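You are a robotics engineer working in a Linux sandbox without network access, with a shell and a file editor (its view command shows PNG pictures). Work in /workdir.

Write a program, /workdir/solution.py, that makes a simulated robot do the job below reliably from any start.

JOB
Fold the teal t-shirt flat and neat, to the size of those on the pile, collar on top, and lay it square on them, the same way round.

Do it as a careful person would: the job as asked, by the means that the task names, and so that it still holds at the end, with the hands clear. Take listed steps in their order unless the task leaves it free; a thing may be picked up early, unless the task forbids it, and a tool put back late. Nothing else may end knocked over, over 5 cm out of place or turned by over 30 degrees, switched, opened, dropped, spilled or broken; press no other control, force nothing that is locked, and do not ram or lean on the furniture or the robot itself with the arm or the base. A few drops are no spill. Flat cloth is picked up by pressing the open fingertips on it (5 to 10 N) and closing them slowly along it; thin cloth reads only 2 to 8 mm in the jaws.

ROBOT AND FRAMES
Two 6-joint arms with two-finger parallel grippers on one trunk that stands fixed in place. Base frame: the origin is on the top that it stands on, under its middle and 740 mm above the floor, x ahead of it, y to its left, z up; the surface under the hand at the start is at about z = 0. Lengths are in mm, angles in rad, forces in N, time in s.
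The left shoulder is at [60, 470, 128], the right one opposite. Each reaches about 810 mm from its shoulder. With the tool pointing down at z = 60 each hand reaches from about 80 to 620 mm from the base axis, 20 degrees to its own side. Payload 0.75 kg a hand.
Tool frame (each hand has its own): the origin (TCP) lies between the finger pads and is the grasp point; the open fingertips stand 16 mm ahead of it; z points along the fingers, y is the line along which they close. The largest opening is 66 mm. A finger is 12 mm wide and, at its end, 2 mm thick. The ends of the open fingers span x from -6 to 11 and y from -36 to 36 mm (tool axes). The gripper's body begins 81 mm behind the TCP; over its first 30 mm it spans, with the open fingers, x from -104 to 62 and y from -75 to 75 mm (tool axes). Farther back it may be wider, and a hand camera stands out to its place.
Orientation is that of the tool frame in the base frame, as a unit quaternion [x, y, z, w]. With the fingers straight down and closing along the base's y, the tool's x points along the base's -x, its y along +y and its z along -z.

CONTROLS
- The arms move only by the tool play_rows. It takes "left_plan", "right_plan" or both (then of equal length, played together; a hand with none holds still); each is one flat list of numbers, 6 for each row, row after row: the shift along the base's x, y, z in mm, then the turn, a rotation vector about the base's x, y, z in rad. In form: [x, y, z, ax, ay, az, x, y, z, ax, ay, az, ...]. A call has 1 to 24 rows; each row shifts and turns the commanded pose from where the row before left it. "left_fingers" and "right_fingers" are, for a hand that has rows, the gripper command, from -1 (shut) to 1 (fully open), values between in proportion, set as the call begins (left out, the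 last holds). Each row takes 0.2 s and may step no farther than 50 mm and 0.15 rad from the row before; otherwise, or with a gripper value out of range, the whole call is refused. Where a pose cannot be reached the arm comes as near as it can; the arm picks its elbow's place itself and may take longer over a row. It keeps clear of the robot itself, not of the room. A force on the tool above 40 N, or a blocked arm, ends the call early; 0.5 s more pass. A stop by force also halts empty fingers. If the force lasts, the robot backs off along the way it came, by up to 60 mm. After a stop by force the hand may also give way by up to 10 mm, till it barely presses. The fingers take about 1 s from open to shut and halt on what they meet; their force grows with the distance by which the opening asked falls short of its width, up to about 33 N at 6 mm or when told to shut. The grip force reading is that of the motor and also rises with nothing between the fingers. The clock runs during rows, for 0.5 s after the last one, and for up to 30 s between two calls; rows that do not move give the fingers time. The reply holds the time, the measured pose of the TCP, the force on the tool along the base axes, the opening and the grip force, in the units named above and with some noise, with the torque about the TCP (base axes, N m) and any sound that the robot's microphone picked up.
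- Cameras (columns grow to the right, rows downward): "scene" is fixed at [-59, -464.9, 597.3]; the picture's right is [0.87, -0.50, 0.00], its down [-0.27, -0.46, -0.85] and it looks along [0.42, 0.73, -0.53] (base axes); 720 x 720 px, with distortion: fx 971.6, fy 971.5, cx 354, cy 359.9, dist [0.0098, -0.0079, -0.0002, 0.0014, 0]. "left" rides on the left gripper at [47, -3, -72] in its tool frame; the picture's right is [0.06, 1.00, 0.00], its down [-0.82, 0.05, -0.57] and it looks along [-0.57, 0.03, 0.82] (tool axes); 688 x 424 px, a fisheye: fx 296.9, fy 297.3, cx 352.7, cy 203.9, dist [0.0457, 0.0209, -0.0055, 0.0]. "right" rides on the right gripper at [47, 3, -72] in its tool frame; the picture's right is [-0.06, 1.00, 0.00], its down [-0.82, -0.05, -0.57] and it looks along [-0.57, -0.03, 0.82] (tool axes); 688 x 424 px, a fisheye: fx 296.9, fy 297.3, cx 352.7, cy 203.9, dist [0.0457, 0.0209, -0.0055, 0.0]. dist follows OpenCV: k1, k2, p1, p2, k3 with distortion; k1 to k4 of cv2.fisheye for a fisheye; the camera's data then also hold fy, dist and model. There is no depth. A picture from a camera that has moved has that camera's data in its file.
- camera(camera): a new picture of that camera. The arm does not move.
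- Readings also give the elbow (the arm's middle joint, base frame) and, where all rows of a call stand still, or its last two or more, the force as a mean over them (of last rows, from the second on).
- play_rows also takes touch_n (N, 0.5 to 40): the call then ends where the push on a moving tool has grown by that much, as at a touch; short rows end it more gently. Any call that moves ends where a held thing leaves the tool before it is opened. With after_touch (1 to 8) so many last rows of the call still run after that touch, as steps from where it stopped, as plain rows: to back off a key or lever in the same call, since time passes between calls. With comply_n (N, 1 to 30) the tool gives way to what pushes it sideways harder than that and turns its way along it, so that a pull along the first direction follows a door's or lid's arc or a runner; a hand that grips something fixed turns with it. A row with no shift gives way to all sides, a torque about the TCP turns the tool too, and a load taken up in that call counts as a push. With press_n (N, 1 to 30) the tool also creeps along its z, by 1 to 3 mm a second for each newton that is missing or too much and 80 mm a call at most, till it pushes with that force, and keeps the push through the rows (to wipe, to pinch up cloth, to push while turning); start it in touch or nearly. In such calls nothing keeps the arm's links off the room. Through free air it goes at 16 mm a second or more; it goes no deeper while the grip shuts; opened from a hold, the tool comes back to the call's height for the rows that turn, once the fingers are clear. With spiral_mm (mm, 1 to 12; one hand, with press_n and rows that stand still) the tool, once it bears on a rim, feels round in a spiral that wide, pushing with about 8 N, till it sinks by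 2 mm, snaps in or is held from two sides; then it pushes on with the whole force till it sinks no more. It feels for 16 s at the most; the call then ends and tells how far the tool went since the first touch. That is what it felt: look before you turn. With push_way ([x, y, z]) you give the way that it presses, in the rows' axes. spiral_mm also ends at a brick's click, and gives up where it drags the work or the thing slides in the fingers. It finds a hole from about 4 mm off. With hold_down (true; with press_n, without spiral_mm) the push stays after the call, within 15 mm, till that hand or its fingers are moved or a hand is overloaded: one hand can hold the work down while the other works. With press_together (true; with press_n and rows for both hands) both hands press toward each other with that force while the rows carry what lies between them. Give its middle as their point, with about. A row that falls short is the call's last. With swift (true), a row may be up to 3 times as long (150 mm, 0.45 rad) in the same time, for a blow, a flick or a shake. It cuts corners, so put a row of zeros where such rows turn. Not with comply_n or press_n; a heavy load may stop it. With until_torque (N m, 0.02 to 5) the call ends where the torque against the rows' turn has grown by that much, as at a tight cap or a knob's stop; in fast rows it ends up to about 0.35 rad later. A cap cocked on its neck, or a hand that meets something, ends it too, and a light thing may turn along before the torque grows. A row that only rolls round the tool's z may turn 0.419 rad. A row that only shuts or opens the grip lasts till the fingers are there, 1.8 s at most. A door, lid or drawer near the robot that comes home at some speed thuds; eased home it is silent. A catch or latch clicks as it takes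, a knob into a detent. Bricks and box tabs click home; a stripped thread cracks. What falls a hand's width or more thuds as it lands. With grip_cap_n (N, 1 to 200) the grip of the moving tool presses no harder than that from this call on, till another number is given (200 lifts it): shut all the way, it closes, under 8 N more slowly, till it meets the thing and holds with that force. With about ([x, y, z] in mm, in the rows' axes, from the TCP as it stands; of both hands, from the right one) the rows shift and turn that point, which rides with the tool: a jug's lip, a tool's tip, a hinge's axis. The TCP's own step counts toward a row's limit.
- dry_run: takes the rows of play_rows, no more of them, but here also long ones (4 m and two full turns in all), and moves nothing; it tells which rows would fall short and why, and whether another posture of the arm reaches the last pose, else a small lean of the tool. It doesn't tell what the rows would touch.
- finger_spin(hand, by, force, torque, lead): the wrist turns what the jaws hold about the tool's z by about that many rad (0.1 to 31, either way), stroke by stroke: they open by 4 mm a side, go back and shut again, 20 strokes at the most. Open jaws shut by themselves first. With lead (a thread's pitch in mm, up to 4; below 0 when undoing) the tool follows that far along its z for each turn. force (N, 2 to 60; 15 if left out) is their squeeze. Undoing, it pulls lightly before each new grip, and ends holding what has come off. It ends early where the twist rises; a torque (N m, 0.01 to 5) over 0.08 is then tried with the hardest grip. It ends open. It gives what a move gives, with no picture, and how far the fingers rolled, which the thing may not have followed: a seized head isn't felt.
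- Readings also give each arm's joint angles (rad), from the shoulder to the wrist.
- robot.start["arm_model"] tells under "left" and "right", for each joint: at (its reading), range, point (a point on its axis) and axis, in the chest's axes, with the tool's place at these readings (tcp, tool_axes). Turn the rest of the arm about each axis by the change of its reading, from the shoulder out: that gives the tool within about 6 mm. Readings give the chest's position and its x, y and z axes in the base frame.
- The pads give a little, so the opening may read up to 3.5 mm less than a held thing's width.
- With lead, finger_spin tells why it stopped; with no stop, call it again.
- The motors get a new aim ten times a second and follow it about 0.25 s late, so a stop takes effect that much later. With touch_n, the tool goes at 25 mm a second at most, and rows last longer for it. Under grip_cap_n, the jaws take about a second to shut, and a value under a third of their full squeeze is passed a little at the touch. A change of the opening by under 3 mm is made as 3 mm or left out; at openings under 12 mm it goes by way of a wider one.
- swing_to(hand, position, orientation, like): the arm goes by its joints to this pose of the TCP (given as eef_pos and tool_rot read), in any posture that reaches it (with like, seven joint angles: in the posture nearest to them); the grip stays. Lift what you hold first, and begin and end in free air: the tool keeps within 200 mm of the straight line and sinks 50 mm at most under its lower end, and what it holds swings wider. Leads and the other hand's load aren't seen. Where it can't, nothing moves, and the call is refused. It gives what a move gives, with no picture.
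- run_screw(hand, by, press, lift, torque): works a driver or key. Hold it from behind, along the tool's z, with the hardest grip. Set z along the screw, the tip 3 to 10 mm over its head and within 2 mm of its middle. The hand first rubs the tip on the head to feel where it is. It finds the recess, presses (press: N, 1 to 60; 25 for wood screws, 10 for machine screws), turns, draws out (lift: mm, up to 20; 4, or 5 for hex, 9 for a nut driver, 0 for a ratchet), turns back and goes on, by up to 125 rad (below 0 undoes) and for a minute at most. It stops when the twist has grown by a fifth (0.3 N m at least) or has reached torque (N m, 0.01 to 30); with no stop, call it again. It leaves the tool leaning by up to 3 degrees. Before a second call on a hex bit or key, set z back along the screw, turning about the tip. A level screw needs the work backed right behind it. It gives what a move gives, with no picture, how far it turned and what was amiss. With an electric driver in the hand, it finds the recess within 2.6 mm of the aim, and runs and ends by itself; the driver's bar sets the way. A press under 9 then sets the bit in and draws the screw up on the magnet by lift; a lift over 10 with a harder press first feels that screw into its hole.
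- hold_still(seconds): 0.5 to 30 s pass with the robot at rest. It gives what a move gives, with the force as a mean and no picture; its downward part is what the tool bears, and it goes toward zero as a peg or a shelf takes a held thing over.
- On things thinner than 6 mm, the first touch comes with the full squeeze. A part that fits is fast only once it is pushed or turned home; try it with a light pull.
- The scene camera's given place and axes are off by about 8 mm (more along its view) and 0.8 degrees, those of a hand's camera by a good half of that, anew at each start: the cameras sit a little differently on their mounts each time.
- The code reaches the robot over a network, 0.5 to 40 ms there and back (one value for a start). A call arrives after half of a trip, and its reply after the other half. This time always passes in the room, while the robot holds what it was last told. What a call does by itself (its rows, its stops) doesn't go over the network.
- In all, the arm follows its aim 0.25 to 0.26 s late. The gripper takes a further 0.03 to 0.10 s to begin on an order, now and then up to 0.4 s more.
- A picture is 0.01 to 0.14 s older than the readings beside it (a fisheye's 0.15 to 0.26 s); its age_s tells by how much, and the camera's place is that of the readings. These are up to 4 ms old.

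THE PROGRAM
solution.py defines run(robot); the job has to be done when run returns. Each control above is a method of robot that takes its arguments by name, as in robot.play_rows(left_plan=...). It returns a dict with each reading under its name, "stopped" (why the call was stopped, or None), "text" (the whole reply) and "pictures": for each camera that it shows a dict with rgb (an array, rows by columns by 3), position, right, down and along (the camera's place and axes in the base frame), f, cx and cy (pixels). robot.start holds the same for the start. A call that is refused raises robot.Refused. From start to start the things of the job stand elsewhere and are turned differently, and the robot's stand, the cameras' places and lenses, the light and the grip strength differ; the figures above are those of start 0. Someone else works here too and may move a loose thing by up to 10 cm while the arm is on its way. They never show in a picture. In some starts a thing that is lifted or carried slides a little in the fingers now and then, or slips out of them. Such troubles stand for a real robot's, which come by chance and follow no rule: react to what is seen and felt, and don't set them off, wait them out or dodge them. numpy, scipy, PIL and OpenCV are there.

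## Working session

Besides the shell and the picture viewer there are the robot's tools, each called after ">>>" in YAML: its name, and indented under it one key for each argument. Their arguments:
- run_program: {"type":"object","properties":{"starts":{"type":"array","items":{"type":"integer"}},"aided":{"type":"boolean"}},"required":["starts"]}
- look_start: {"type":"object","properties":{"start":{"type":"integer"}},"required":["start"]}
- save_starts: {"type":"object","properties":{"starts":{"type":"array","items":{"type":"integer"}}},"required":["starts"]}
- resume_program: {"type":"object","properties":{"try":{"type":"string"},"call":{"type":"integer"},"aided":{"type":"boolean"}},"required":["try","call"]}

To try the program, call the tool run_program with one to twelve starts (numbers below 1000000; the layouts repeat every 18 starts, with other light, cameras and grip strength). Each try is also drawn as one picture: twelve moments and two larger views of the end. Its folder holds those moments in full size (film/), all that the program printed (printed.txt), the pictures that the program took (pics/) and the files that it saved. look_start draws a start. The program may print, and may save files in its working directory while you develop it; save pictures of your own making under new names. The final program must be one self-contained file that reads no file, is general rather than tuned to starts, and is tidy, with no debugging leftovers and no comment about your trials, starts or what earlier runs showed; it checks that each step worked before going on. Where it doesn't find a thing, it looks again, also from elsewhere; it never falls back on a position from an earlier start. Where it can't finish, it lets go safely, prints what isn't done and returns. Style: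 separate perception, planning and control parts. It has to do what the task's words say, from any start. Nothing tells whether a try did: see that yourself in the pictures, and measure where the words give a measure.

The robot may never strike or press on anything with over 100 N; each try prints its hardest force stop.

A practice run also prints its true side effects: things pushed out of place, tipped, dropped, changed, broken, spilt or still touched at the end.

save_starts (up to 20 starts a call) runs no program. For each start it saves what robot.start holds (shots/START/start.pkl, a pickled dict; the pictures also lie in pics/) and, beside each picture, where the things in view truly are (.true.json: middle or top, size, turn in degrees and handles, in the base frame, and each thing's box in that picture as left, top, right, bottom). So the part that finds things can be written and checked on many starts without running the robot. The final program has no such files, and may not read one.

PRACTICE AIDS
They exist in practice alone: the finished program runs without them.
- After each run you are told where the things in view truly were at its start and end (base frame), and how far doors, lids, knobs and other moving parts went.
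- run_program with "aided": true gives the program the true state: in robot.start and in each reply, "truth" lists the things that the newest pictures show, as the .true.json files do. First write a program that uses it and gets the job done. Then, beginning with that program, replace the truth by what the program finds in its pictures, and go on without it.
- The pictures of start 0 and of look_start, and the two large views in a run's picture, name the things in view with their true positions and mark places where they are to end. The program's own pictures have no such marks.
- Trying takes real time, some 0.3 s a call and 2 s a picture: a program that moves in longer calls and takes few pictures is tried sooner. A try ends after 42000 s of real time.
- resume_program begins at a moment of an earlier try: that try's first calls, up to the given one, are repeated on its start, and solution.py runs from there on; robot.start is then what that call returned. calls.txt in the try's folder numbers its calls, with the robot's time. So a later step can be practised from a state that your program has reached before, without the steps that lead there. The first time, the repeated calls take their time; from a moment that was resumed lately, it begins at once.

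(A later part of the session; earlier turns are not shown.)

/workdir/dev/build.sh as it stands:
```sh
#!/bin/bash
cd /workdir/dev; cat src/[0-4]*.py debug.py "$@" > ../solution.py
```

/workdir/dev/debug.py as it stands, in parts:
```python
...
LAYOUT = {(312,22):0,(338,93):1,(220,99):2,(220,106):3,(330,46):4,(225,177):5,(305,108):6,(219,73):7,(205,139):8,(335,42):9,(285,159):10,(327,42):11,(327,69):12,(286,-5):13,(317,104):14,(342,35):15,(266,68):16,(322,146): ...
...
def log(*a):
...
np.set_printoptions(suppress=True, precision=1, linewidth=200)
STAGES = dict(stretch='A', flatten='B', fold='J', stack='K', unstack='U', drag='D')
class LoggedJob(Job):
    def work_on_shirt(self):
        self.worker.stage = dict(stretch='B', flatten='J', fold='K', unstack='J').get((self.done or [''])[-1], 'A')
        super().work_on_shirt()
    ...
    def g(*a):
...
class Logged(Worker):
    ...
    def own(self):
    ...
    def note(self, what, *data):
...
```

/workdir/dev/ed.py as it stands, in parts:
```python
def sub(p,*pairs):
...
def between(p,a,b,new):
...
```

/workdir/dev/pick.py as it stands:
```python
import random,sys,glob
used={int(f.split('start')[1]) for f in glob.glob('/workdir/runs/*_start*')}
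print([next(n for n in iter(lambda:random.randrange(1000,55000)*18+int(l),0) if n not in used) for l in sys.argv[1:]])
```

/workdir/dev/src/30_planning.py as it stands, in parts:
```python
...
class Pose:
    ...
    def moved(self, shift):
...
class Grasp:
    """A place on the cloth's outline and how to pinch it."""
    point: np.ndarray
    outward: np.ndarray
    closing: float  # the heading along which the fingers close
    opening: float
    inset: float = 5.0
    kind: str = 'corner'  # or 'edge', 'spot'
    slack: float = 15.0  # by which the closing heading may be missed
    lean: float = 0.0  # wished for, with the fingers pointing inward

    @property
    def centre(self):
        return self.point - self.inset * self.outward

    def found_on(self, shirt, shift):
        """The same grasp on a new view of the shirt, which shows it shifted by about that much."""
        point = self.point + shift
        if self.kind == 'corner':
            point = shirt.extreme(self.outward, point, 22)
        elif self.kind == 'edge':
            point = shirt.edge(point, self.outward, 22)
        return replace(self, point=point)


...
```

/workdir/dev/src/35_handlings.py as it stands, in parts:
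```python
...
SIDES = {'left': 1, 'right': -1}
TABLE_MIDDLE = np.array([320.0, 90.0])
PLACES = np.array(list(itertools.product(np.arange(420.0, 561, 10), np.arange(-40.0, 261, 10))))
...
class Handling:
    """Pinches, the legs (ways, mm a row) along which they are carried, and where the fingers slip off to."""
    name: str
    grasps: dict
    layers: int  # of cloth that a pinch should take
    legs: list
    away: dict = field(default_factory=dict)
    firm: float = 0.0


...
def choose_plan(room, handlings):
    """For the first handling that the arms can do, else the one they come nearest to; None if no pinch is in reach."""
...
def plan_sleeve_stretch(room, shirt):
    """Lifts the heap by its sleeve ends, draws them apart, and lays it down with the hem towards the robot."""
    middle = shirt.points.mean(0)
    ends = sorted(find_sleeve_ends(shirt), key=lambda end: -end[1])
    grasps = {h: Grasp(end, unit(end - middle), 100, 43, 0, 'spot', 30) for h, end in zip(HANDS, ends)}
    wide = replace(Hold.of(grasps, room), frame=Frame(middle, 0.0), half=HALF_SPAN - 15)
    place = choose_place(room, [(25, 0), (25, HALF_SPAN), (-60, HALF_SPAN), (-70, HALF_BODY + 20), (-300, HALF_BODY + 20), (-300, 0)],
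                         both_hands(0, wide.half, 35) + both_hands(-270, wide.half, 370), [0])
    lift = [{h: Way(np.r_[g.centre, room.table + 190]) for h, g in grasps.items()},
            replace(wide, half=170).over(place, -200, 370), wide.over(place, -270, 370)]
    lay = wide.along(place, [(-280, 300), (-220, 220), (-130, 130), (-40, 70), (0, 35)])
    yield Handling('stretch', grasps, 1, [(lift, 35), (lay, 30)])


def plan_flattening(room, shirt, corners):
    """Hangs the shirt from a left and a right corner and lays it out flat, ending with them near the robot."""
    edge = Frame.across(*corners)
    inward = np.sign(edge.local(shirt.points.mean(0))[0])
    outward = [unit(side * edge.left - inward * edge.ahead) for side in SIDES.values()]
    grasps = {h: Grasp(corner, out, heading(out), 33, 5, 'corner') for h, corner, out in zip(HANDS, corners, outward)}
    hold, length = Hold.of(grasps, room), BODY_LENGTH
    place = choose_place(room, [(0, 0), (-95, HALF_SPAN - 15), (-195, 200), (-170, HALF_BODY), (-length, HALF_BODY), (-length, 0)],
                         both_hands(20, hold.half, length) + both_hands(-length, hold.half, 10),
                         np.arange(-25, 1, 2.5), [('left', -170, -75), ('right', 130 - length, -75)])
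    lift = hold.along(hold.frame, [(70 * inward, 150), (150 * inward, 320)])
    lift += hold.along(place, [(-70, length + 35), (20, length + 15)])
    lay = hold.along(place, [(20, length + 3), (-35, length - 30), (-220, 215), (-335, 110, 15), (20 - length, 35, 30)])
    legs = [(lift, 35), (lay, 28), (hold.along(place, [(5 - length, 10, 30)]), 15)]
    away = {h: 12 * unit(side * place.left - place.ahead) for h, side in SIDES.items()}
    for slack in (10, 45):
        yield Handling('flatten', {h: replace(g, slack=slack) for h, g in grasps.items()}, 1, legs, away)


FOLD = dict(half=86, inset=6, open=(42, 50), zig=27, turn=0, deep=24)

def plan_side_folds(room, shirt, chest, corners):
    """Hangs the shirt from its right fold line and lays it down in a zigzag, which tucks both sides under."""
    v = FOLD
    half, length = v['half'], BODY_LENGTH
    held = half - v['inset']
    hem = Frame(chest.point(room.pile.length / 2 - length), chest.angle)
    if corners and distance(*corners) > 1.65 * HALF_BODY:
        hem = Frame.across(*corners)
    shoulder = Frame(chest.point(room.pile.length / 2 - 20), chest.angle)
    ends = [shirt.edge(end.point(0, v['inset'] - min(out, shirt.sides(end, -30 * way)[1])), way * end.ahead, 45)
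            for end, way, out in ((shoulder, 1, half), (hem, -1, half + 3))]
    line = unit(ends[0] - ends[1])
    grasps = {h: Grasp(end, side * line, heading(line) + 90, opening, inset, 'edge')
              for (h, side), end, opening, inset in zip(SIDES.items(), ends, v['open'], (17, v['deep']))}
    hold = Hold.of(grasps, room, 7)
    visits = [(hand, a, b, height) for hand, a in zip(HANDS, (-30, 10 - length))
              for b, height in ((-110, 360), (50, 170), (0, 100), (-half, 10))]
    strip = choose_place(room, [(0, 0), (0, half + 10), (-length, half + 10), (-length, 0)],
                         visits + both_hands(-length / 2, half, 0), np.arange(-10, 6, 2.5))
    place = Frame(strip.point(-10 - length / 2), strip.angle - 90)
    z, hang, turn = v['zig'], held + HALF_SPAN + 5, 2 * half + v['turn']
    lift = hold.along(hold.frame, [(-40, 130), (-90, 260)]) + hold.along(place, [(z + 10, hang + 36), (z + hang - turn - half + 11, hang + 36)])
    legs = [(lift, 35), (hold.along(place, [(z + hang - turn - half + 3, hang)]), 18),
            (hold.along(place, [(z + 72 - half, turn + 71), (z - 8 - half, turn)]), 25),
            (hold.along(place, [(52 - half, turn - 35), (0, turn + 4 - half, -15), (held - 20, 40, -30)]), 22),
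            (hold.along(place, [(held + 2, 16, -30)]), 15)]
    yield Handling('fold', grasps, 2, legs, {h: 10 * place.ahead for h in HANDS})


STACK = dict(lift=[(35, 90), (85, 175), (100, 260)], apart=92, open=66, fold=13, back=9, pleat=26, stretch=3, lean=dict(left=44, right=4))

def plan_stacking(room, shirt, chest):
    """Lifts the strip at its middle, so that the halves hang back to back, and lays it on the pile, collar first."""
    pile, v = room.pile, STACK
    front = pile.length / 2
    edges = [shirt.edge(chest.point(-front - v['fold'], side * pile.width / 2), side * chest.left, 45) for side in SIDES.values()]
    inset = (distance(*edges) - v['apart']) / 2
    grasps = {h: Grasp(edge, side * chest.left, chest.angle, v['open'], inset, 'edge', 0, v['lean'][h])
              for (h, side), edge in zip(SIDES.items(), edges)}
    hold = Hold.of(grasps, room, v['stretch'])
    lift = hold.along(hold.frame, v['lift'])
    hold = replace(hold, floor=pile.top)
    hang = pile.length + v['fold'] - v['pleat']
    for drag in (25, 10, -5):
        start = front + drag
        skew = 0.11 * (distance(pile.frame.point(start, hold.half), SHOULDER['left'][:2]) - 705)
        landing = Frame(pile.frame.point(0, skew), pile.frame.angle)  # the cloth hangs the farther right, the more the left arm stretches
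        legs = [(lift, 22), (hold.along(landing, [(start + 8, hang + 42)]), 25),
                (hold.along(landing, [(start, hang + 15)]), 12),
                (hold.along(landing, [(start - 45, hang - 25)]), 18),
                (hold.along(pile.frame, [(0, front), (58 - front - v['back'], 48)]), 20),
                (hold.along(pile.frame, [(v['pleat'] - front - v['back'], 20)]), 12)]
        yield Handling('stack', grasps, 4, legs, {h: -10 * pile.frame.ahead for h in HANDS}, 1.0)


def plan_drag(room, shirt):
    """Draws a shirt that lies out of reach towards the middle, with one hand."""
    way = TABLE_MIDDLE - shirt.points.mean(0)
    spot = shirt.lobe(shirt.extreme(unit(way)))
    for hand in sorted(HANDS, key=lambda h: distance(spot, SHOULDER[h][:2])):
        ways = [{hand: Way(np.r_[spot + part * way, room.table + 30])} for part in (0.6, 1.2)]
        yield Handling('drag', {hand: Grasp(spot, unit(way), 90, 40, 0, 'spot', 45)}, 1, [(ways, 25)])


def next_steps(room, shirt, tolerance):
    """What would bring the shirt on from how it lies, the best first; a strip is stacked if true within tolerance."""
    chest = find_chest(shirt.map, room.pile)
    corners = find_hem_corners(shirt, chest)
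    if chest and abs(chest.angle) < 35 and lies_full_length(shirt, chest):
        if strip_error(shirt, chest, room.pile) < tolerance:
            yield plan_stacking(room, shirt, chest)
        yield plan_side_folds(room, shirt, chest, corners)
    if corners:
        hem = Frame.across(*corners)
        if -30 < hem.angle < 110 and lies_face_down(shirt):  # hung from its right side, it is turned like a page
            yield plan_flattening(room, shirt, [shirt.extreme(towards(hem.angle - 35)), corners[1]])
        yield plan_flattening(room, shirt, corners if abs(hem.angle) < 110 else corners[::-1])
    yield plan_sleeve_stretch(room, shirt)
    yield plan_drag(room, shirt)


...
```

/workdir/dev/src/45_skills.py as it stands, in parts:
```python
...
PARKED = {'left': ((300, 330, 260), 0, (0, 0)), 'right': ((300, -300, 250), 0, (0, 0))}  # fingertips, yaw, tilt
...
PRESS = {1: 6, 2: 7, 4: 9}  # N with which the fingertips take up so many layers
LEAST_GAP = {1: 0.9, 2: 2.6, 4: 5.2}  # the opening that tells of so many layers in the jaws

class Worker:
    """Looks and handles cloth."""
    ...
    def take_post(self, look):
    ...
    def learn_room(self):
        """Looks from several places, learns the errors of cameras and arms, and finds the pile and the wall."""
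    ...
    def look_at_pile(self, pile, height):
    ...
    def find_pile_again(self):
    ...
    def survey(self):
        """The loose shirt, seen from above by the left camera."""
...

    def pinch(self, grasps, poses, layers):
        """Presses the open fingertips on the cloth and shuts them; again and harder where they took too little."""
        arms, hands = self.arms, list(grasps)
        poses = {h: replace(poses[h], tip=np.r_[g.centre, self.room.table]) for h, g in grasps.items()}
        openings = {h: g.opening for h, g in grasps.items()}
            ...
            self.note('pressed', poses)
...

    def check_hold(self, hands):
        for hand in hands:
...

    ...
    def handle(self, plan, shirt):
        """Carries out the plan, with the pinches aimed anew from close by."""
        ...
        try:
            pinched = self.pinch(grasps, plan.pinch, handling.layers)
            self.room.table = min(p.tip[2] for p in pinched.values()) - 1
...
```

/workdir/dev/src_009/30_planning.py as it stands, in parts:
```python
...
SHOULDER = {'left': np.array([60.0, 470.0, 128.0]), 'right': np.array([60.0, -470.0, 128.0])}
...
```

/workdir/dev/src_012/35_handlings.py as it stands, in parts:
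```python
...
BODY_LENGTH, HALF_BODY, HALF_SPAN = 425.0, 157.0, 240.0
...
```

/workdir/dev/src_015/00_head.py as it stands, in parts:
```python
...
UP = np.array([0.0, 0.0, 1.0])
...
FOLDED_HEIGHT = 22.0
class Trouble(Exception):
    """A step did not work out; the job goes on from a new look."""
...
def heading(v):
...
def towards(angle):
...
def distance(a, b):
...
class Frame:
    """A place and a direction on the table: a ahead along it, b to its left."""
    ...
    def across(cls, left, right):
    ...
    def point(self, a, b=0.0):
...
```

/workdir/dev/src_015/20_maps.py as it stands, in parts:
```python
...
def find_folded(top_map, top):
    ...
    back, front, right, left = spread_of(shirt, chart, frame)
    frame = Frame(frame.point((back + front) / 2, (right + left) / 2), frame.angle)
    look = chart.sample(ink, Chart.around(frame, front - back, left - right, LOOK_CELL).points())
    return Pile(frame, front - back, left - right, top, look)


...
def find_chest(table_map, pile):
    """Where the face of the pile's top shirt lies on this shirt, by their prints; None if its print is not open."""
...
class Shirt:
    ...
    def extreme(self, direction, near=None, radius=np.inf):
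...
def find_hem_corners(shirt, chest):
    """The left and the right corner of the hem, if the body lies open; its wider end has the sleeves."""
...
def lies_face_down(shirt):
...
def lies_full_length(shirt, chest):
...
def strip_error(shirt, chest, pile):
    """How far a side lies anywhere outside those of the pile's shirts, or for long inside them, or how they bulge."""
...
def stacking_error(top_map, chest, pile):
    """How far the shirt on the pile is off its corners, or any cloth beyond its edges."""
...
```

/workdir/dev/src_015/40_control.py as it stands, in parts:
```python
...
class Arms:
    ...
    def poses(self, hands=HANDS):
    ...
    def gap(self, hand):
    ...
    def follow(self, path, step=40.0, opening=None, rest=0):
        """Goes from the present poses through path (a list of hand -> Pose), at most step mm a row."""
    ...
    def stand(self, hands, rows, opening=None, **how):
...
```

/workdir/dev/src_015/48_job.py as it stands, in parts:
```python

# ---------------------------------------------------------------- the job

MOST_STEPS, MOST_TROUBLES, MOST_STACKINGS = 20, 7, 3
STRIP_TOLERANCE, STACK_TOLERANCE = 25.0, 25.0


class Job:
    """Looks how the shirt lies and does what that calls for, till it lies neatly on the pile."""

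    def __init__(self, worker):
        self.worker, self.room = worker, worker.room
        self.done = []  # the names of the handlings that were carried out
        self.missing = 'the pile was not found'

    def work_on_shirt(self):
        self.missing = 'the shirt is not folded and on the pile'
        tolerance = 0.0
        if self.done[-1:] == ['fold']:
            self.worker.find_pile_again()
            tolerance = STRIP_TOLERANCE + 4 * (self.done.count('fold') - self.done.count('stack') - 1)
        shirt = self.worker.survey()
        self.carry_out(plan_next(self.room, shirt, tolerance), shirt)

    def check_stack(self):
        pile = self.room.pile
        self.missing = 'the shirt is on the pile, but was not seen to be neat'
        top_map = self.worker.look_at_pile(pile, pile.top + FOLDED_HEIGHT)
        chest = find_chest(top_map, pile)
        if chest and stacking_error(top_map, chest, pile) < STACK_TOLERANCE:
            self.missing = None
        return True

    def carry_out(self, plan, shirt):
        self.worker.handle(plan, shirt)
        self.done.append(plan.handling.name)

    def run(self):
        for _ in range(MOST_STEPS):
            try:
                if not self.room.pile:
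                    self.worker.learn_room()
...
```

```bash
cd /workdir/dev && cp -r src src_016 && python3 - <<'EOF'
exec(open('ed.py').read())
sub('src/30_planning.py',("""    lean: float = 0.0  # wished for, with the fingers pointing inward
""","""    lean: float = 0.0  # wished for, with the fingers pointing inward
    layers: int = 1  # of cloth that the pinch has to take
"""))
sub('src/35_handlings.py',
("    layers: int  # of cloth that a pinch should take\n",""),
("Handling('stretch', grasps, 1, ","Handling('stretch', grasps, "),("grasps.items()}, 1, legs, away)","grasps.items()}, legs, away)"),
("Handling('fold', grasps, 2, ","Handling('fold', grasps, "),("Handling('stack', grasps, 4, ","Handling('stack', grasps, "),("'spot', 45)}, 1, ","'spot', 45)}, "),
("""    grasps = {h: Grasp(end, side * line, heading(line) + 90, opening, inset, 'edge')
              for (h, side), end, opening, inset in zip(SIDES.items(), ends, v['open'], (17, v['deep']))}
""","""    grasps = {'left': Grasp(ends[0], line, heading(line) + 90, 42, 17, 'edge'),
              'right': Grasp(ends[1], -line, heading(line) + 90, 54, 24, 'edge', layers=2)}
"""),
("half=86, inset=6, open=(42, 50), zig=27, turn=0, deep=24","half=83, inset=6, zig=27, turn=-3"),
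("'edge', 0, v['lean'][h])","'edge', 0, v['lean'][h], 4)"),
("apart=92, open=66, fold=13, back=9","apart=86, open=66, fold=4, back=7"),
("skew = 0.11 * (distance(pile.frame.point(start, hold.half), SHOULDER['left'][:2]) - 705)","skew = np.interp(distance(pile.frame.point(start, hold.half), SHOULDER['left'][:2]), (600, 720), (-9, 9))"))
between('src/35_handlings.py','def next_steps',None,'''def next_steps(room, shirt, history):
    """What would bring the shirt on from how it lies, the best first; history names the steps so far."""
    chest = find_chest(shirt.map, room.pile)
    corners = find_hem_corners(shirt, chest)
    if chest and abs(chest.angle) < 35 and lies_full_length(shirt, chest):
        if history[-1] == 'fold' and strip_error(shirt, chest, room.pile) < STRIP_TOLERANCE + 5 * history.count('fold'):
            yield plan_stacking(room, shirt, chest)
        if history[-1] == 'flatten' or not corners:
            yield plan_side_folds(room, shirt, chest, corners)
    if corners:
        hem = Frame.across(*corners)
        if -30 < hem.angle < 110 and lies_face_down(shirt):  # hung from its right side, it is turned like a page
            yield plan_flattening(room, shirt, [shirt.extreme(towards(hem.angle - 35)), corners[1]])
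        yield plan_flattening(room, shirt, corners if abs(hem.angle) < 110 else corners[::-1])
    yield plan_sleeve_stretch(room, shirt)
    yield plan_drag(room, shirt)


def plan_next(room, shirt, history):
    for handlings in next_steps(room, shirt, history):
        with suppress(Trouble):
            plan = choose_plan(room, handlings)
            if plan:
                return plan
    raise Trouble('the shirt is out of reach')
''')
sub('src/35_handlings.py',("TABLE_MIDDLE = ","STRIP_TOLERANCE = 18.0\nTABLE_MIDDLE = "))
between('src/45_skills.py','    def pinch(','    def check_hold','''    def pinch(self, grasps, poses):
        """Presses the open fingertips on the cloth and shuts them; harder and farther in where they took too little."""
        arms, hands = self.arms, list(grasps)
        openings = {h: g.opening for h, g in grasps.items()}
        for attempt, press in enumerate(np.linspace(max(PRESS[g.layers] for g in grasps.values()), 10, 3)):
            if attempt:
                arms.stand(hands, 1, openings)
            aims = {h: replace(poses[h], tip=np.r_[grasps[h].centre - 5 * attempt * grasps[h].outward, self.room.table]) for h in hands}
            arms.follow([{h: p.moved(28 * UP) for h, p in aims.items()}], 25, openings, rest=1)
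            arms.follow([{h: p.moved(10 * UP) for h, p in aims.items()}], 15)
            arms.stand(hands, 5, press_n=press, push_way=[0, 0, -1])
            self.note('pressed', aims)
            arms.stand(hands, 6, 0, press_n=press, push_way=[0, 0, -1])
            self.note('shut', aims)
            hands = [h for h in hands if arms.gap(h) < LEAST_GAP[grasps[h].layers]]
            if not hands:
                break
        if hands and self.troubles < 2:  # later on, any hold at all has to do
            raise Trouble(f'the {hands[0]} hand took up too little cloth')
        return arms.poses(grasps)

''')
sub('src/45_skills.py',("self.pinch(grasps, plan.pinch, handling.layers)","self.pinch(grasps, plan.pinch)"),("2: 2.6, 4: 5.2}","2: 3.25, 4: 5.0}"))
sub('src/20_maps.py',("""    frame = Frame(frame.point((back + front) / 2, (right + left) / 2), frame.angle)
""","""    if front - back > 0.7 * BODY_LENGTH:
        raise Trouble('the print in view is not on a folded shirt')
    frame = Frame(frame.point((back + front) / 2, (right + left) / 2), frame.angle)
"""))
open('src/48_job.py','w').write('''

# ---------------------------------------------------------------- the job

MOST_STEPS, MOST_TROUBLES = 20, 7
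STACK_TOLERANCE = 25.0


class Job:
    """Looks how the shirt lies and does what that calls for, till it lies on the pile."""

    def __init__(self, worker):
        self.worker, self.room = worker, worker.room
        self.history = ['start']
        self.missing = 'the pile was not found'

    def work_on_shirt(self):
        self.missing = 'the shirt is not folded and on the pile'
        if self.history[-1] == 'fold':
            self.worker.find_pile_again()
        shirt = self.worker.survey()
        plan = plan_next(self.room, shirt, self.history)
        self.worker.handle(plan, shirt)
        self.history.append(plan.handling.name)

    def check_stack(self):
        self.missing = 'the shirt is on the pile, but was not seen to be neat'
        pile = self.room.pile
        top_map = self.worker.look_at_pile(pile, pile.top + FOLDED_HEIGHT)
        chest = find_chest(top_map, pile)
        if chest and stacking_error(top_map, chest, pile) < STACK_TOLERANCE:
            self.missing = None

    def run(self):
        while len(self.history) < MOST_STEPS and self.worker.troubles < MOST_TROUBLES:
            try:
                if not self.room.pile:
                    self.worker.learn_room()
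                if 'stack' in self.history:
                    self.check_stack()
                    break
                self.work_on_shirt()
            except Trouble as trouble:
                print('Trouble:', trouble)
                self.history.append('trouble')
                self.worker.troubles += 1
        try:
            self.worker.take_post(PARKED)
        except Trouble as trouble:
            print('The hands are not parked:', trouble)
        print(f'Not done: {self.missing}.' if self.missing else 'Done.')


def run(robot):
    Job(Worker(robot)).run()
''')
sub('debug.py',("(self.done or [''])[-1]","self.history[-1]"),("drag='D')","drag='D', trouble='!', start='')"))
EOF
cat > e17.py <<'EOF'

MOST_STEPS = 11
ORDER = [0, 1, 2, 3, 4, 5, 6, 9, 11, 13, 15, 16]
def run(robot):
    W = Logged(robot); W.scenes = 'K3'
    k = 0
    if W.own():
        n = LAYOUT[min(LAYOUT, key=lambda q: distance(q, W.own()['centre'][:2]))]
        k = ORDER.index(n) if n in ORDER else 0
    STACK.update(fold=(5, -4)[k % 2], apart=(80, 92)[k // 2 % 2])
    log('variant', STACK['fold'], STACK['apart'])
    job = LoggedJob(W)
    job.run()
    print(STACK['fold'], STACK['apart'], ''.join(STAGES[d] for d in job.history))
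EOF
./build.sh e17.py && python3 fake2.py 9 && grep -E 'plan|error|!!' ../tmp/fake9/log.txt | cut -c1-200; grep -h -B0 strip_error ../runs/01[56]*/log.txt | awk '$2<100{printf "%s ",$2}'; python3 pick.py 0 1 2 3 4 5 6 9 11 13 15 16
```

```text
Done.
-4 92 ABJK
9 t 192.2 cpu 35
A plan t=26.2 w=12 stretch cost 192 end [array([440., 285.,  35.]), array([ 440., -165.,   35.])]
B plan t=65.3 w=19 flatten cost 596 end [array([ 97., 218.,  10.]), array([ 84., -81.,  10.])]
J plan t=104.2 w=25 fold cost 660 end [array([505.,  49.,  16.]), array([125.,  15.,  16.])]
    strip_error 2.0
K plan t=151.9 w=33 stack cost 685 end [array([  16., -162.,   75.]), array([ -14., -256.,   75.])]
    stacking_error 9.0
 22.0   15.0   14.0   16.0   14.0   11.0   13.0   9.0   16.0   10.0   15.0   12.0   11.0   13.0   10.0   12.0   14.0   20.0   27.0  26.0   16.0   21.0   17.0   14.0   11.0 [419724, 410383, 619670, 733161, 171346, 903461, 355200, 312885, 100253, 19111, 887649, 877174]
```

```bash
cd /workdir; ls dev dev/src; wc -l solution.py dev/src/*; cat dev/e17.py
```

```text
dev:
ba.py
boxcal.py
build.sh
cal2.py
core.py
debug.py
dist.py
e1.py
e10.py
e11.py
e12.py
e13.py
e14.py
e15.py
e16.py
e17.py
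e2.py
e3.py
e4.py
e5.py
e8.py
e9.py
ed.py
fake.py
fake2.py
grid.py
lib0.py
lib1.py
mont.py
pick.py
src
src_009
src_011
src_012
src_013
src_015
src_016
t1.py
t10.py
t11.py
t12.py
t13.py
t14.py
t15.py
t16.py
t17.py
t2.py
t20.py
t21.py
t22.py
t23.py
t24.py
t25.py
t26.py
t27.py
t28.py
t29.py
t3.py
t30.py
t31.py
t32.py
t33.py
t34.py
t35.py
t36.py
t37.py
t38.py
t39.py
t4.py
t40.py
t41.py
t42.py
t43.py
t44.py
t45.py
t46.py
t47.py
t48.py
t49.py
t5.py
t6.py
t7.py
t8.py
t9.py
truth015.txt
tv.py

dev/src:
00_head.py
05_arm.py
10_cameras.py
20_maps.py
30_planning.py
35_handlings.py
40_control.py
45_skills.py
48_job.py
  1464 solution.py
    96 dev/src/00_head.py
    46 dev/src/05_arm.py
   151 dev/src/10_cameras.py
   315 dev/src/20_maps.py
   230 dev/src/30_planning.py
   225 dev/src/35_handlings.py
    83 dev/src/40_control.py
   161 dev/src/45_skills.py
    55 dev/src/48_job.py
  2826 total

MOST_STEPS = 11
ORDER = [0, 1, 2, 3, 4, 5, 6, 9, 11, 13, 15, 16]
def run(robot):
    W = Logged(robot); W.scenes = 'K3'
    k = 0
    if W.own():
        n = LAYOUT[min(LAYOUT, key=lambda q: distance(q, W.own()['centre'][:2]))]
        k = ORDER.index(n) if n in ORDER else 0
    STACK.update(fold=(5, -4)[k % 2], apart=(80, 92)[k // 2 % 2])
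    log('variant', STACK['fold'], STACK['apart'])
    job = LoggedJob(W)
    job.run()
    print(STACK['fold'], STACK['apart'], ''.join(STAGES[d] for d in job.history))
```

>>> run_program:
  starts: [419724,410383,619670,733161,171346,903461,355200,312885,100253,19111,887649,877174]
  aided: true

```text
start 419724: the program ran to its end; ended at 250 s after 120 calls; force stops 0; side effects: none; picture: runs/017_start419724/film.png
truly, at the start (base frame, mm): teal t-shirt middle [312.0, 22.0, 24.0], its own corners (two of the hem, then the upper outer ends) [[281.0, 36.0, 1.0], [272.0, 12.0, 1.0], [329.0, -67.0, 1.0], [214.0, 90.0, 1.0]], the middle of its top edge [322.0, 68.0, 1.0], 25% lying open; folded teal t-shirt middle [137.0, -228.0, 49.0]; folded teal t-shirt middle [143.0, -226.0, 29.0]; folded teal t-shirt middle [135.0, -223.0, 9.0]; lint roller middle [503.0, 508.0, 25.0], turned -78.0 degrees
truly, at the end (base frame, mm): teal t-shirt middle [129.0, -228.0, 69.0], its own corners (two of the hem, then the upper outer ends) [[218.0, -150.0, 72.0], [232.0, -228.0, 69.0], [145.0, -166.0, 73.0], [183.0, -234.0, 70.0]], the middle of its top edge [231.0, -185.0, 68.0], 25% lying open; folded teal t-shirt middle [132.0, -230.0, 45.0]; folded teal t-shirt middle [142.0, -227.0, 26.0]; folded teal t-shirt middle [134.0, -224.0, 8.0]; lint roller middle [503.0, 508.0, 25.0], turned -78.0 degrees; sticky notes middle [565.0, -501.0, 5.0], turned -95.0 degrees
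Done.
5 80 ABJK

start 410383: the program ran to its end; ended at 248 s after 121 calls; force stops 0; side effects: none; picture: runs/017_start410383/film.png
truly, at the start (base frame, mm): teal t-shirt middle [338.0, 93.0, 20.0], its own corners (two of the hem, then the upper outer ends) [[315.0, 118.0, -3.0], [298.0, 100.0, -3.0], [320.0, 5.0, -4.0], [275.0, 194.0, -4.0]], the middle of its top edge [366.0, 132.0, -3.0], 25% lying open; folded teal t-shirt middle [158.0, -179.0, 44.0]; folded teal t-shirt middle [164.0, -180.0, 24.0]; folded teal t-shirt middle [157.0, -175.0, 5.0]
truly, at the end (base frame, mm): teal t-shirt middle [140.0, -178.0, 66.0], its own corners (two of the hem, then the upper outer ends) [[249.0, -149.0, 66.0], [247.0, -193.0, 64.0], [159.0, -125.0, 72.0], [154.0, -240.0, 64.0]], the middle of its top edge [246.0, -169.0, 73.0], 24% lying open; folded teal t-shirt middle [153.0, -180.0, 41.0]; folded teal t-shirt middle [162.0, -180.0, 22.0]; folded teal t-shirt middle [156.0, -175.0, 4.0]; sticky notes middle [489.0, -498.0, 0.0], turned -103.0 degrees
Done.
-4 80 ABJK

start 619670: the program ran to its end; ended at 247 s after 121 calls; force stops 0; side effects: none; picture: runs/017_start619670/film.png
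truly, at the start (base frame, mm): teal t-shirt middle [220.0, 99.0, 19.0], its own corners (two of the hem, then the upper outer ends) [[187.0, 108.0, -5.0], [182.0, 83.0, -5.0], [250.0, 14.0, -5.0], [113.0, 152.0, -5.0]], the middle of its top edge [223.0, 147.0, -5.0], 25% lying open; folded teal t-shirt middle [119.0, -205.0, 43.0]; folded teal t-shirt middle [125.0, -204.0, 23.0]; folded teal t-shirt middle [117.0, -201.0, 3.0]; lint roller middle [466.0, 535.0, 19.0], turned -76.0 degrees
truly, at the end (base frame, mm): teal t-shirt middle [105.0, -211.0, 64.0], its own corners (two of the hem, then the upper outer ends) [[183.0, -131.0, 59.0], [210.0, -223.0, 64.0], [144.0, -166.0, 68.0], [164.0, -234.0, 61.0]], the middle of its top edge [205.0, -174.0, 58.0], 26% lying open; folded teal t-shirt middle [116.0, -207.0, 39.0]; folded teal t-shirt middle [124.0, -205.0, 21.0]; folded teal t-shirt middle [116.0, -201.0, 2.0]; lint roller middle [466.0, 535.0, 19.0], turned -76.0 degrees; sticky notes middle [567.0, -470.0, -1.0], turned -93.0 degrees
Done.
5 92 ABJK

start 733161: the program ran to its end; ended at 247 s after 122 calls; force stops 0; side effects: none; picture: runs/017_start733161/film.png
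truly, at the start (base frame, mm): teal t-shirt middle [220.0, 105.0, 19.0], its own corners (two of the hem, then the upper outer ends) [[186.0, 105.0, -4.0], [188.0, 80.0, -4.0], [274.0, 33.0, -5.0], [102.0, 125.0, -5.0]], the middle of its top edge [209.0, 152.0, -4.0], 25% lying open; folded teal t-shirt middle [153.0, -257.0, 43.0]; folded teal t-shirt middle [159.0, -260.0, 23.0]; folded teal t-shirt middle [155.0, -252.0, 4.0]; lint roller middle [439.0, 562.0, 20.0], turned -75.0 degrees
truly, at the end (base frame, mm): teal t-shirt middle [141.0, -249.0, 64.0], its own corners (two of the hem, then the upper outer ends) [[249.0, -277.0, 64.0], [212.0, -346.0, 72.0], [190.0, -221.0, 69.0], [151.0, -297.0, 63.0]], the middle of its top edge [234.0, -288.0, 73.0], 27% lying open; folded teal t-shirt middle [149.0, -256.0, 39.0]; folded teal t-shirt middle [156.0, -259.0, 21.0]; folded teal t-shirt middle [154.0, -252.0, 3.0]; lint roller middle [439.0, 562.0, 20.0], turned -75.0 degrees; sticky notes middle [560.0, -441.0, -1.0], turned -92.0 degrees
Done.
-4 92 ABJK

start 171346: the program ran to its end; ended at 247 s after 120 calls; force stops 0; side effects: none; picture: runs/017_start171346/film.png
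truly, at the start (base frame, mm): teal t-shirt middle [330.0, 46.0, 23.0], its own corners (two of the hem, then the upper outer ends) [[301.0, 64.0, -1.0], [290.0, 41.0, -1.0], [338.0, -44.0, -1.0], [241.0, 125.0, -1.0]], the middle of its top edge [346.0, 91.0, -1.0], 25% lying open; folded teal t-shirt middle [182.0, -222.0, 47.0]; folded teal t-shirt middle [188.0, -221.0, 27.0]; folded teal t-shirt middle [181.0, -218.0, 7.0]; lint roller middle [597.0, 482.0, 23.0], turned -91.0 degrees
truly, at the end (base frame, mm): teal t-shirt middle [171.0, -222.0, 67.0], its own corners (two of the hem, then the upper outer ends) [[249.0, -187.0, 78.0], [294.0, -287.0, 63.0], [195.0, -170.0, 74.0], [215.0, -224.0, 65.0]], the middle of its top edge [276.0, -186.0, 61.0], 27% lying open; folded teal t-shirt middle [178.0, -224.0, 43.0]; folded teal t-shirt middle [187.0, -222.0, 24.0]; folded teal t-shirt middle [180.0, -218.0, 6.0]; sticky notes middle [448.0, -517.0, 3.0], turned -108.0 degrees; lint roller middle [597.0, 482.0, 23.0], turned -91.0 degrees
Done.
5 80 ABJK

start 903461: the program ran to its end; ended at 248 s after 122 calls; force stops 0; side effects: none; picture: runs/017_start903461/film.png
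truly, at the start (base frame, mm): teal t-shirt middle [225.0, 177.0, 17.0], its own corners (two of the hem, then the upper outer ends) [[192.0, 184.0, -6.0], [188.0, 159.0, -6.0], [261.0, 93.0, -7.0], [116.0, 224.0, -7.0]], the middle of its top edge [226.0, 224.0, -7.0], 25% lying open; sticky notes middle [551.0, -374.0, -3.0], turned -94.0 degrees; lint roller middle [471.0, 633.0, 18.0], turned -77.0 degrees; folded teal t-shirt middle [213.0, -156.0, 41.0]; folded teal t-shirt middle [218.0, -153.0, 21.0]; folded teal t-shirt middle [210.0, -153.0, 2.0]
truly, at the end (base frame, mm): teal t-shirt middle [204.0, -161.0, 63.0], its own corners (two of the hem, then the upper outer ends) [[261.0, -67.0, 59.0], [334.0, -147.0, 71.0], [206.0, -107.0, 66.0], [269.0, -177.0, 62.0]], the middle of its top edge [292.0, -104.0, 65.0], 26% lying open; folded teal t-shirt middle [212.0, -156.0, 39.0]; folded teal t-shirt middle [218.0, -153.0, 20.0]; folded teal t-shirt middle [210.0, -152.0, 1.0]; sticky notes middle [551.0, -374.0, -3.0], turned -94.0 degrees
Done.
-4 80 ABJK

start 355200: the program ran to its end; ended at 249 s after 121 calls; force stops 0; side effects: none; picture: runs/017_start355200/film.png
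truly, at the start (base frame, mm): teal t-shirt middle [305.0, 108.0, 24.0], its own corners (two of the hem, then the upper outer ends) [[279.0, 130.0, 1.0], [264.0, 109.0, 1.0], [297.0, 17.0, 0.0], [230.0, 200.0, 0.0]], the middle of its top edge [327.0, 150.0, 1.0], 25% lying open; folded teal t-shirt middle [103.0, -166.0, 48.0]; folded teal t-shirt middle [109.0, -166.0, 28.0]; folded teal t-shirt middle [102.0, -161.0, 9.0]; lint roller middle [495.0, 583.0, 25.0], turned -81.0 degrees
truly, at the end (base frame, mm): teal t-shirt middle [89.0, -168.0, 69.0], its own corners (two of the hem, then the upper outer ends) [[176.0, -122.0, 68.0], [186.0, -192.0, 66.0], [146.0, -122.0, 79.0], [133.0, -207.0, 72.0]], the middle of its top edge [195.0, -161.0, 61.0], 26% lying open; folded teal t-shirt middle [100.0, -166.0, 45.0]; folded teal t-shirt middle [107.0, -166.0, 27.0]; folded teal t-shirt middle [102.0, -161.0, 8.0]; sticky notes middle [507.0, -427.0, 4.0], turned -98.0 degrees
Done.
5 92 ABJK

start 312885: the program ran to its end; ended at 247 s after 121 calls; force stops 0; side effects: none; picture: runs/017_start312885/film.png
truly, at the start (base frame, mm): teal t-shirt middle [335.0, 42.0, 25.0], its own corners (two of the hem, then the upper outer ends) [[303.0, 54.0, 1.0], [296.0, 30.0, 1.0], [359.0, -45.0, 1.0], [233.0, 103.0, 1.0]], the middle of its top edge [342.0, 89.0, 1.0], 25% lying open; folded teal t-shirt middle [85.0, -235.0, 49.0]; folded teal t-shirt middle [91.0, -238.0, 29.0]; folded teal t-shirt middle [87.0, -231.0, 9.0]
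truly, at the end (base frame, mm): teal t-shirt middle [68.0, -232.0, 70.0], its own corners (two of the hem, then the upper outer ends) [[192.0, -237.0, 67.0], [153.0, -307.0, 69.0], [106.0, -204.0, 71.0], [54.0, -305.0, 74.0]], the middle of its top edge [168.0, -266.0, 75.0], 24% lying open; folded teal t-shirt middle [80.0, -234.0, 45.0]; folded teal t-shirt middle [88.0, -238.0, 27.0]; folded teal t-shirt middle [85.0, -231.0, 9.0]; sticky notes middle [442.0, -509.0, 5.0], turned -108.0 degrees
Done.
-4 92 ABJK

start 100253: the program ran to its end; ended at 252 s after 121 calls; force stops 0; side effects: none; picture: runs/017_start100253/film.png
truly, at the start (base frame, mm): teal t-shirt middle [327.0, 42.0, 22.0], its own corners (two of the hem, then the upper outer ends) [[301.0, 64.0, -1.0], [286.0, 43.0, -1.0], [322.0, -48.0, -2.0], [250.0, 133.0, -2.0]], the middle of its top edge [349.0, 85.0, -1.0], 25% lying open; folded teal t-shirt middle [103.0, -193.0, 46.0]; folded teal t-shirt middle [109.0, -195.0, 26.0]; folded teal t-shirt middle [104.0, -188.0, 7.0]; lint roller middle [592.0, 510.0, 23.0], turned -89.0 degrees
truly, at the end (base frame, mm): teal t-shirt middle [90.0, -188.0, 69.0], its own corners (two of the hem, then the upper outer ends) [[186.0, -184.0, 65.0], [167.0, -291.0, 70.0], [128.0, -154.0, 84.0], [133.0, -225.0, 67.0]], the middle of its top edge [198.0, -206.0, 61.0], 25% lying open; folded teal t-shirt middle [100.0, -193.0, 43.0]; folded teal t-shirt middle [108.0, -195.0, 24.0]; folded teal t-shirt middle [104.0, -188.0, 6.0]; sticky notes middle [463.0, -492.0, 2.0], turned -106.0 degrees; lint roller middle [592.0, 510.0, 23.0], turned -89.0 degrees
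Done.
5 80 ABJK

start 19111: the program ran to its end; ended at 241 s after 121 calls; force stops 0; side effects: none; picture: runs/017_start19111/film.png
truly, at the start (base frame, mm): teal t-shirt middle [286.0, -5.0, 24.0], its own corners (two of the hem, then the upper outer ends) [[261.0, 18.0, 1.0], [245.0, -2.0, 1.0], [275.0, -95.0, 0.0], [215.0, 90.0, 0.0]], the middle of its top edge [310.0, 36.0, 1.0], 25% lying open; folded teal t-shirt middle [135.0, -244.0, 48.0]; folded teal t-shirt middle [141.0, -246.0, 28.0]; folded teal t-shirt middle [136.0, -239.0, 9.0]; lint roller middle [591.0, 396.0, 25.0], turned -93.0 degrees
truly, at the end (base frame, mm): teal t-shirt middle [118.0, -245.0, 69.0], its own corners (two of the hem, then the upper outer ends) [[226.0, -259.0, 70.0], [217.0, -298.0, 67.0], [153.0, -198.0, 75.0], [108.0, -325.0, 72.0]], the middle of its top edge [220.0, -273.0, 71.0], 23% lying open; folded teal t-shirt middle [129.0, -243.0, 44.0]; folded teal t-shirt middle [138.0, -246.0, 26.0]; folded teal t-shirt middle [135.0, -239.0, 8.0]; lint roller middle [591.0, 396.0, 25.0], turned -93.0 degrees; sticky notes middle [394.0, -594.0, 4.0], turned -110.0 degrees
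Done.
-4 80 ABJK

start 887649: the program ran to its end; ended at 243 s after 120 calls; force stops 0; side effects: none; picture: runs/017_start887649/film.png
truly, at the start (base frame, mm): teal t-shirt middle [342.0, 35.0, 22.0], its own corners (two of the hem, then the upper outer ends) [[313.0, 53.0, -1.0], [302.0, 30.0, -1.0], [350.0, -55.0, -2.0], [253.0, 114.0, -2.0]], the middle of its top edge [358.0, 80.0, -1.0], 25% lying open; folded teal t-shirt middle [95.0, -226.0, 46.0]; folded teal t-shirt middle [100.0, -229.0, 26.0]; folded teal t-shirt middle [97.0, -221.0, 7.0]; lint roller middle [570.0, 469.0, 23.0], turned -87.0 degrees
truly, at the end (base frame, mm): teal t-shirt middle [83.0, -222.0, 67.0], its own corners (two of the hem, then the upper outer ends) [[196.0, -218.0, 64.0], [138.0, -285.0, 65.0], [134.0, -185.0, 72.0], [98.0, -282.0, 58.0]], the middle of its top edge [188.0, -261.0, 62.0], 26% lying open; folded teal t-shirt middle [90.0, -225.0, 43.0]; folded teal t-shirt middle [97.0, -228.0, 24.0]; folded teal t-shirt middle [95.0, -221.0, 6.0]; lint roller middle [570.0, 469.0, 23.0], turned -87.0 degrees; sticky notes middle [475.0, -536.0, 2.0], turned -104.0 degrees
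Done.
5 92 ABJK

start 877174: the program ran to its end; ended at 233 s after 119 calls; force stops 0; side effects: none; picture: runs/017_start877174/film.png
truly, at the start (base frame, mm): teal t-shirt middle [266.0, 68.0, 23.0], its own corners (two of the hem, then the upper outer ends) [[236.0, 85.0, -1.0], [225.0, 62.0, -1.0], [275.0, -22.0, -1.0], [175.0, 145.0, -1.0]], the middle of its top edge [280.0, 113.0, -1.0], 25% lying open; folded teal t-shirt middle [154.0, -261.0, 47.0]; folded teal t-shirt middle [160.0, -263.0, 27.0]; folded teal t-shirt middle [154.0, -257.0, 7.0]; lint roller middle [551.0, 468.0, 24.0], turned -86.0 degrees
truly, at the end (base frame, mm): teal t-shirt middle [140.0, -257.0, 68.0], its own corners (two of the hem, then the upper outer ends) [[258.0, -229.0, 73.0], [237.0, -332.0, 62.0], [170.0, -204.0, 82.0], [147.0, -314.0, 68.0]], the middle of its top edge [242.0, -275.0, 74.0], 25% lying open; folded teal t-shirt middle [152.0, -262.0, 43.0]; folded teal t-shirt middle [159.0, -264.0, 25.0]; folded teal t-shirt middle [154.0, -257.0, 7.0]; lint roller middle [551.0, 468.0, 24.0], turned -86.0 degrees; sticky notes middle [487.0, -540.0, 3.0], turned -103.0 degrees
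Done.
-4 92 ABJK
```

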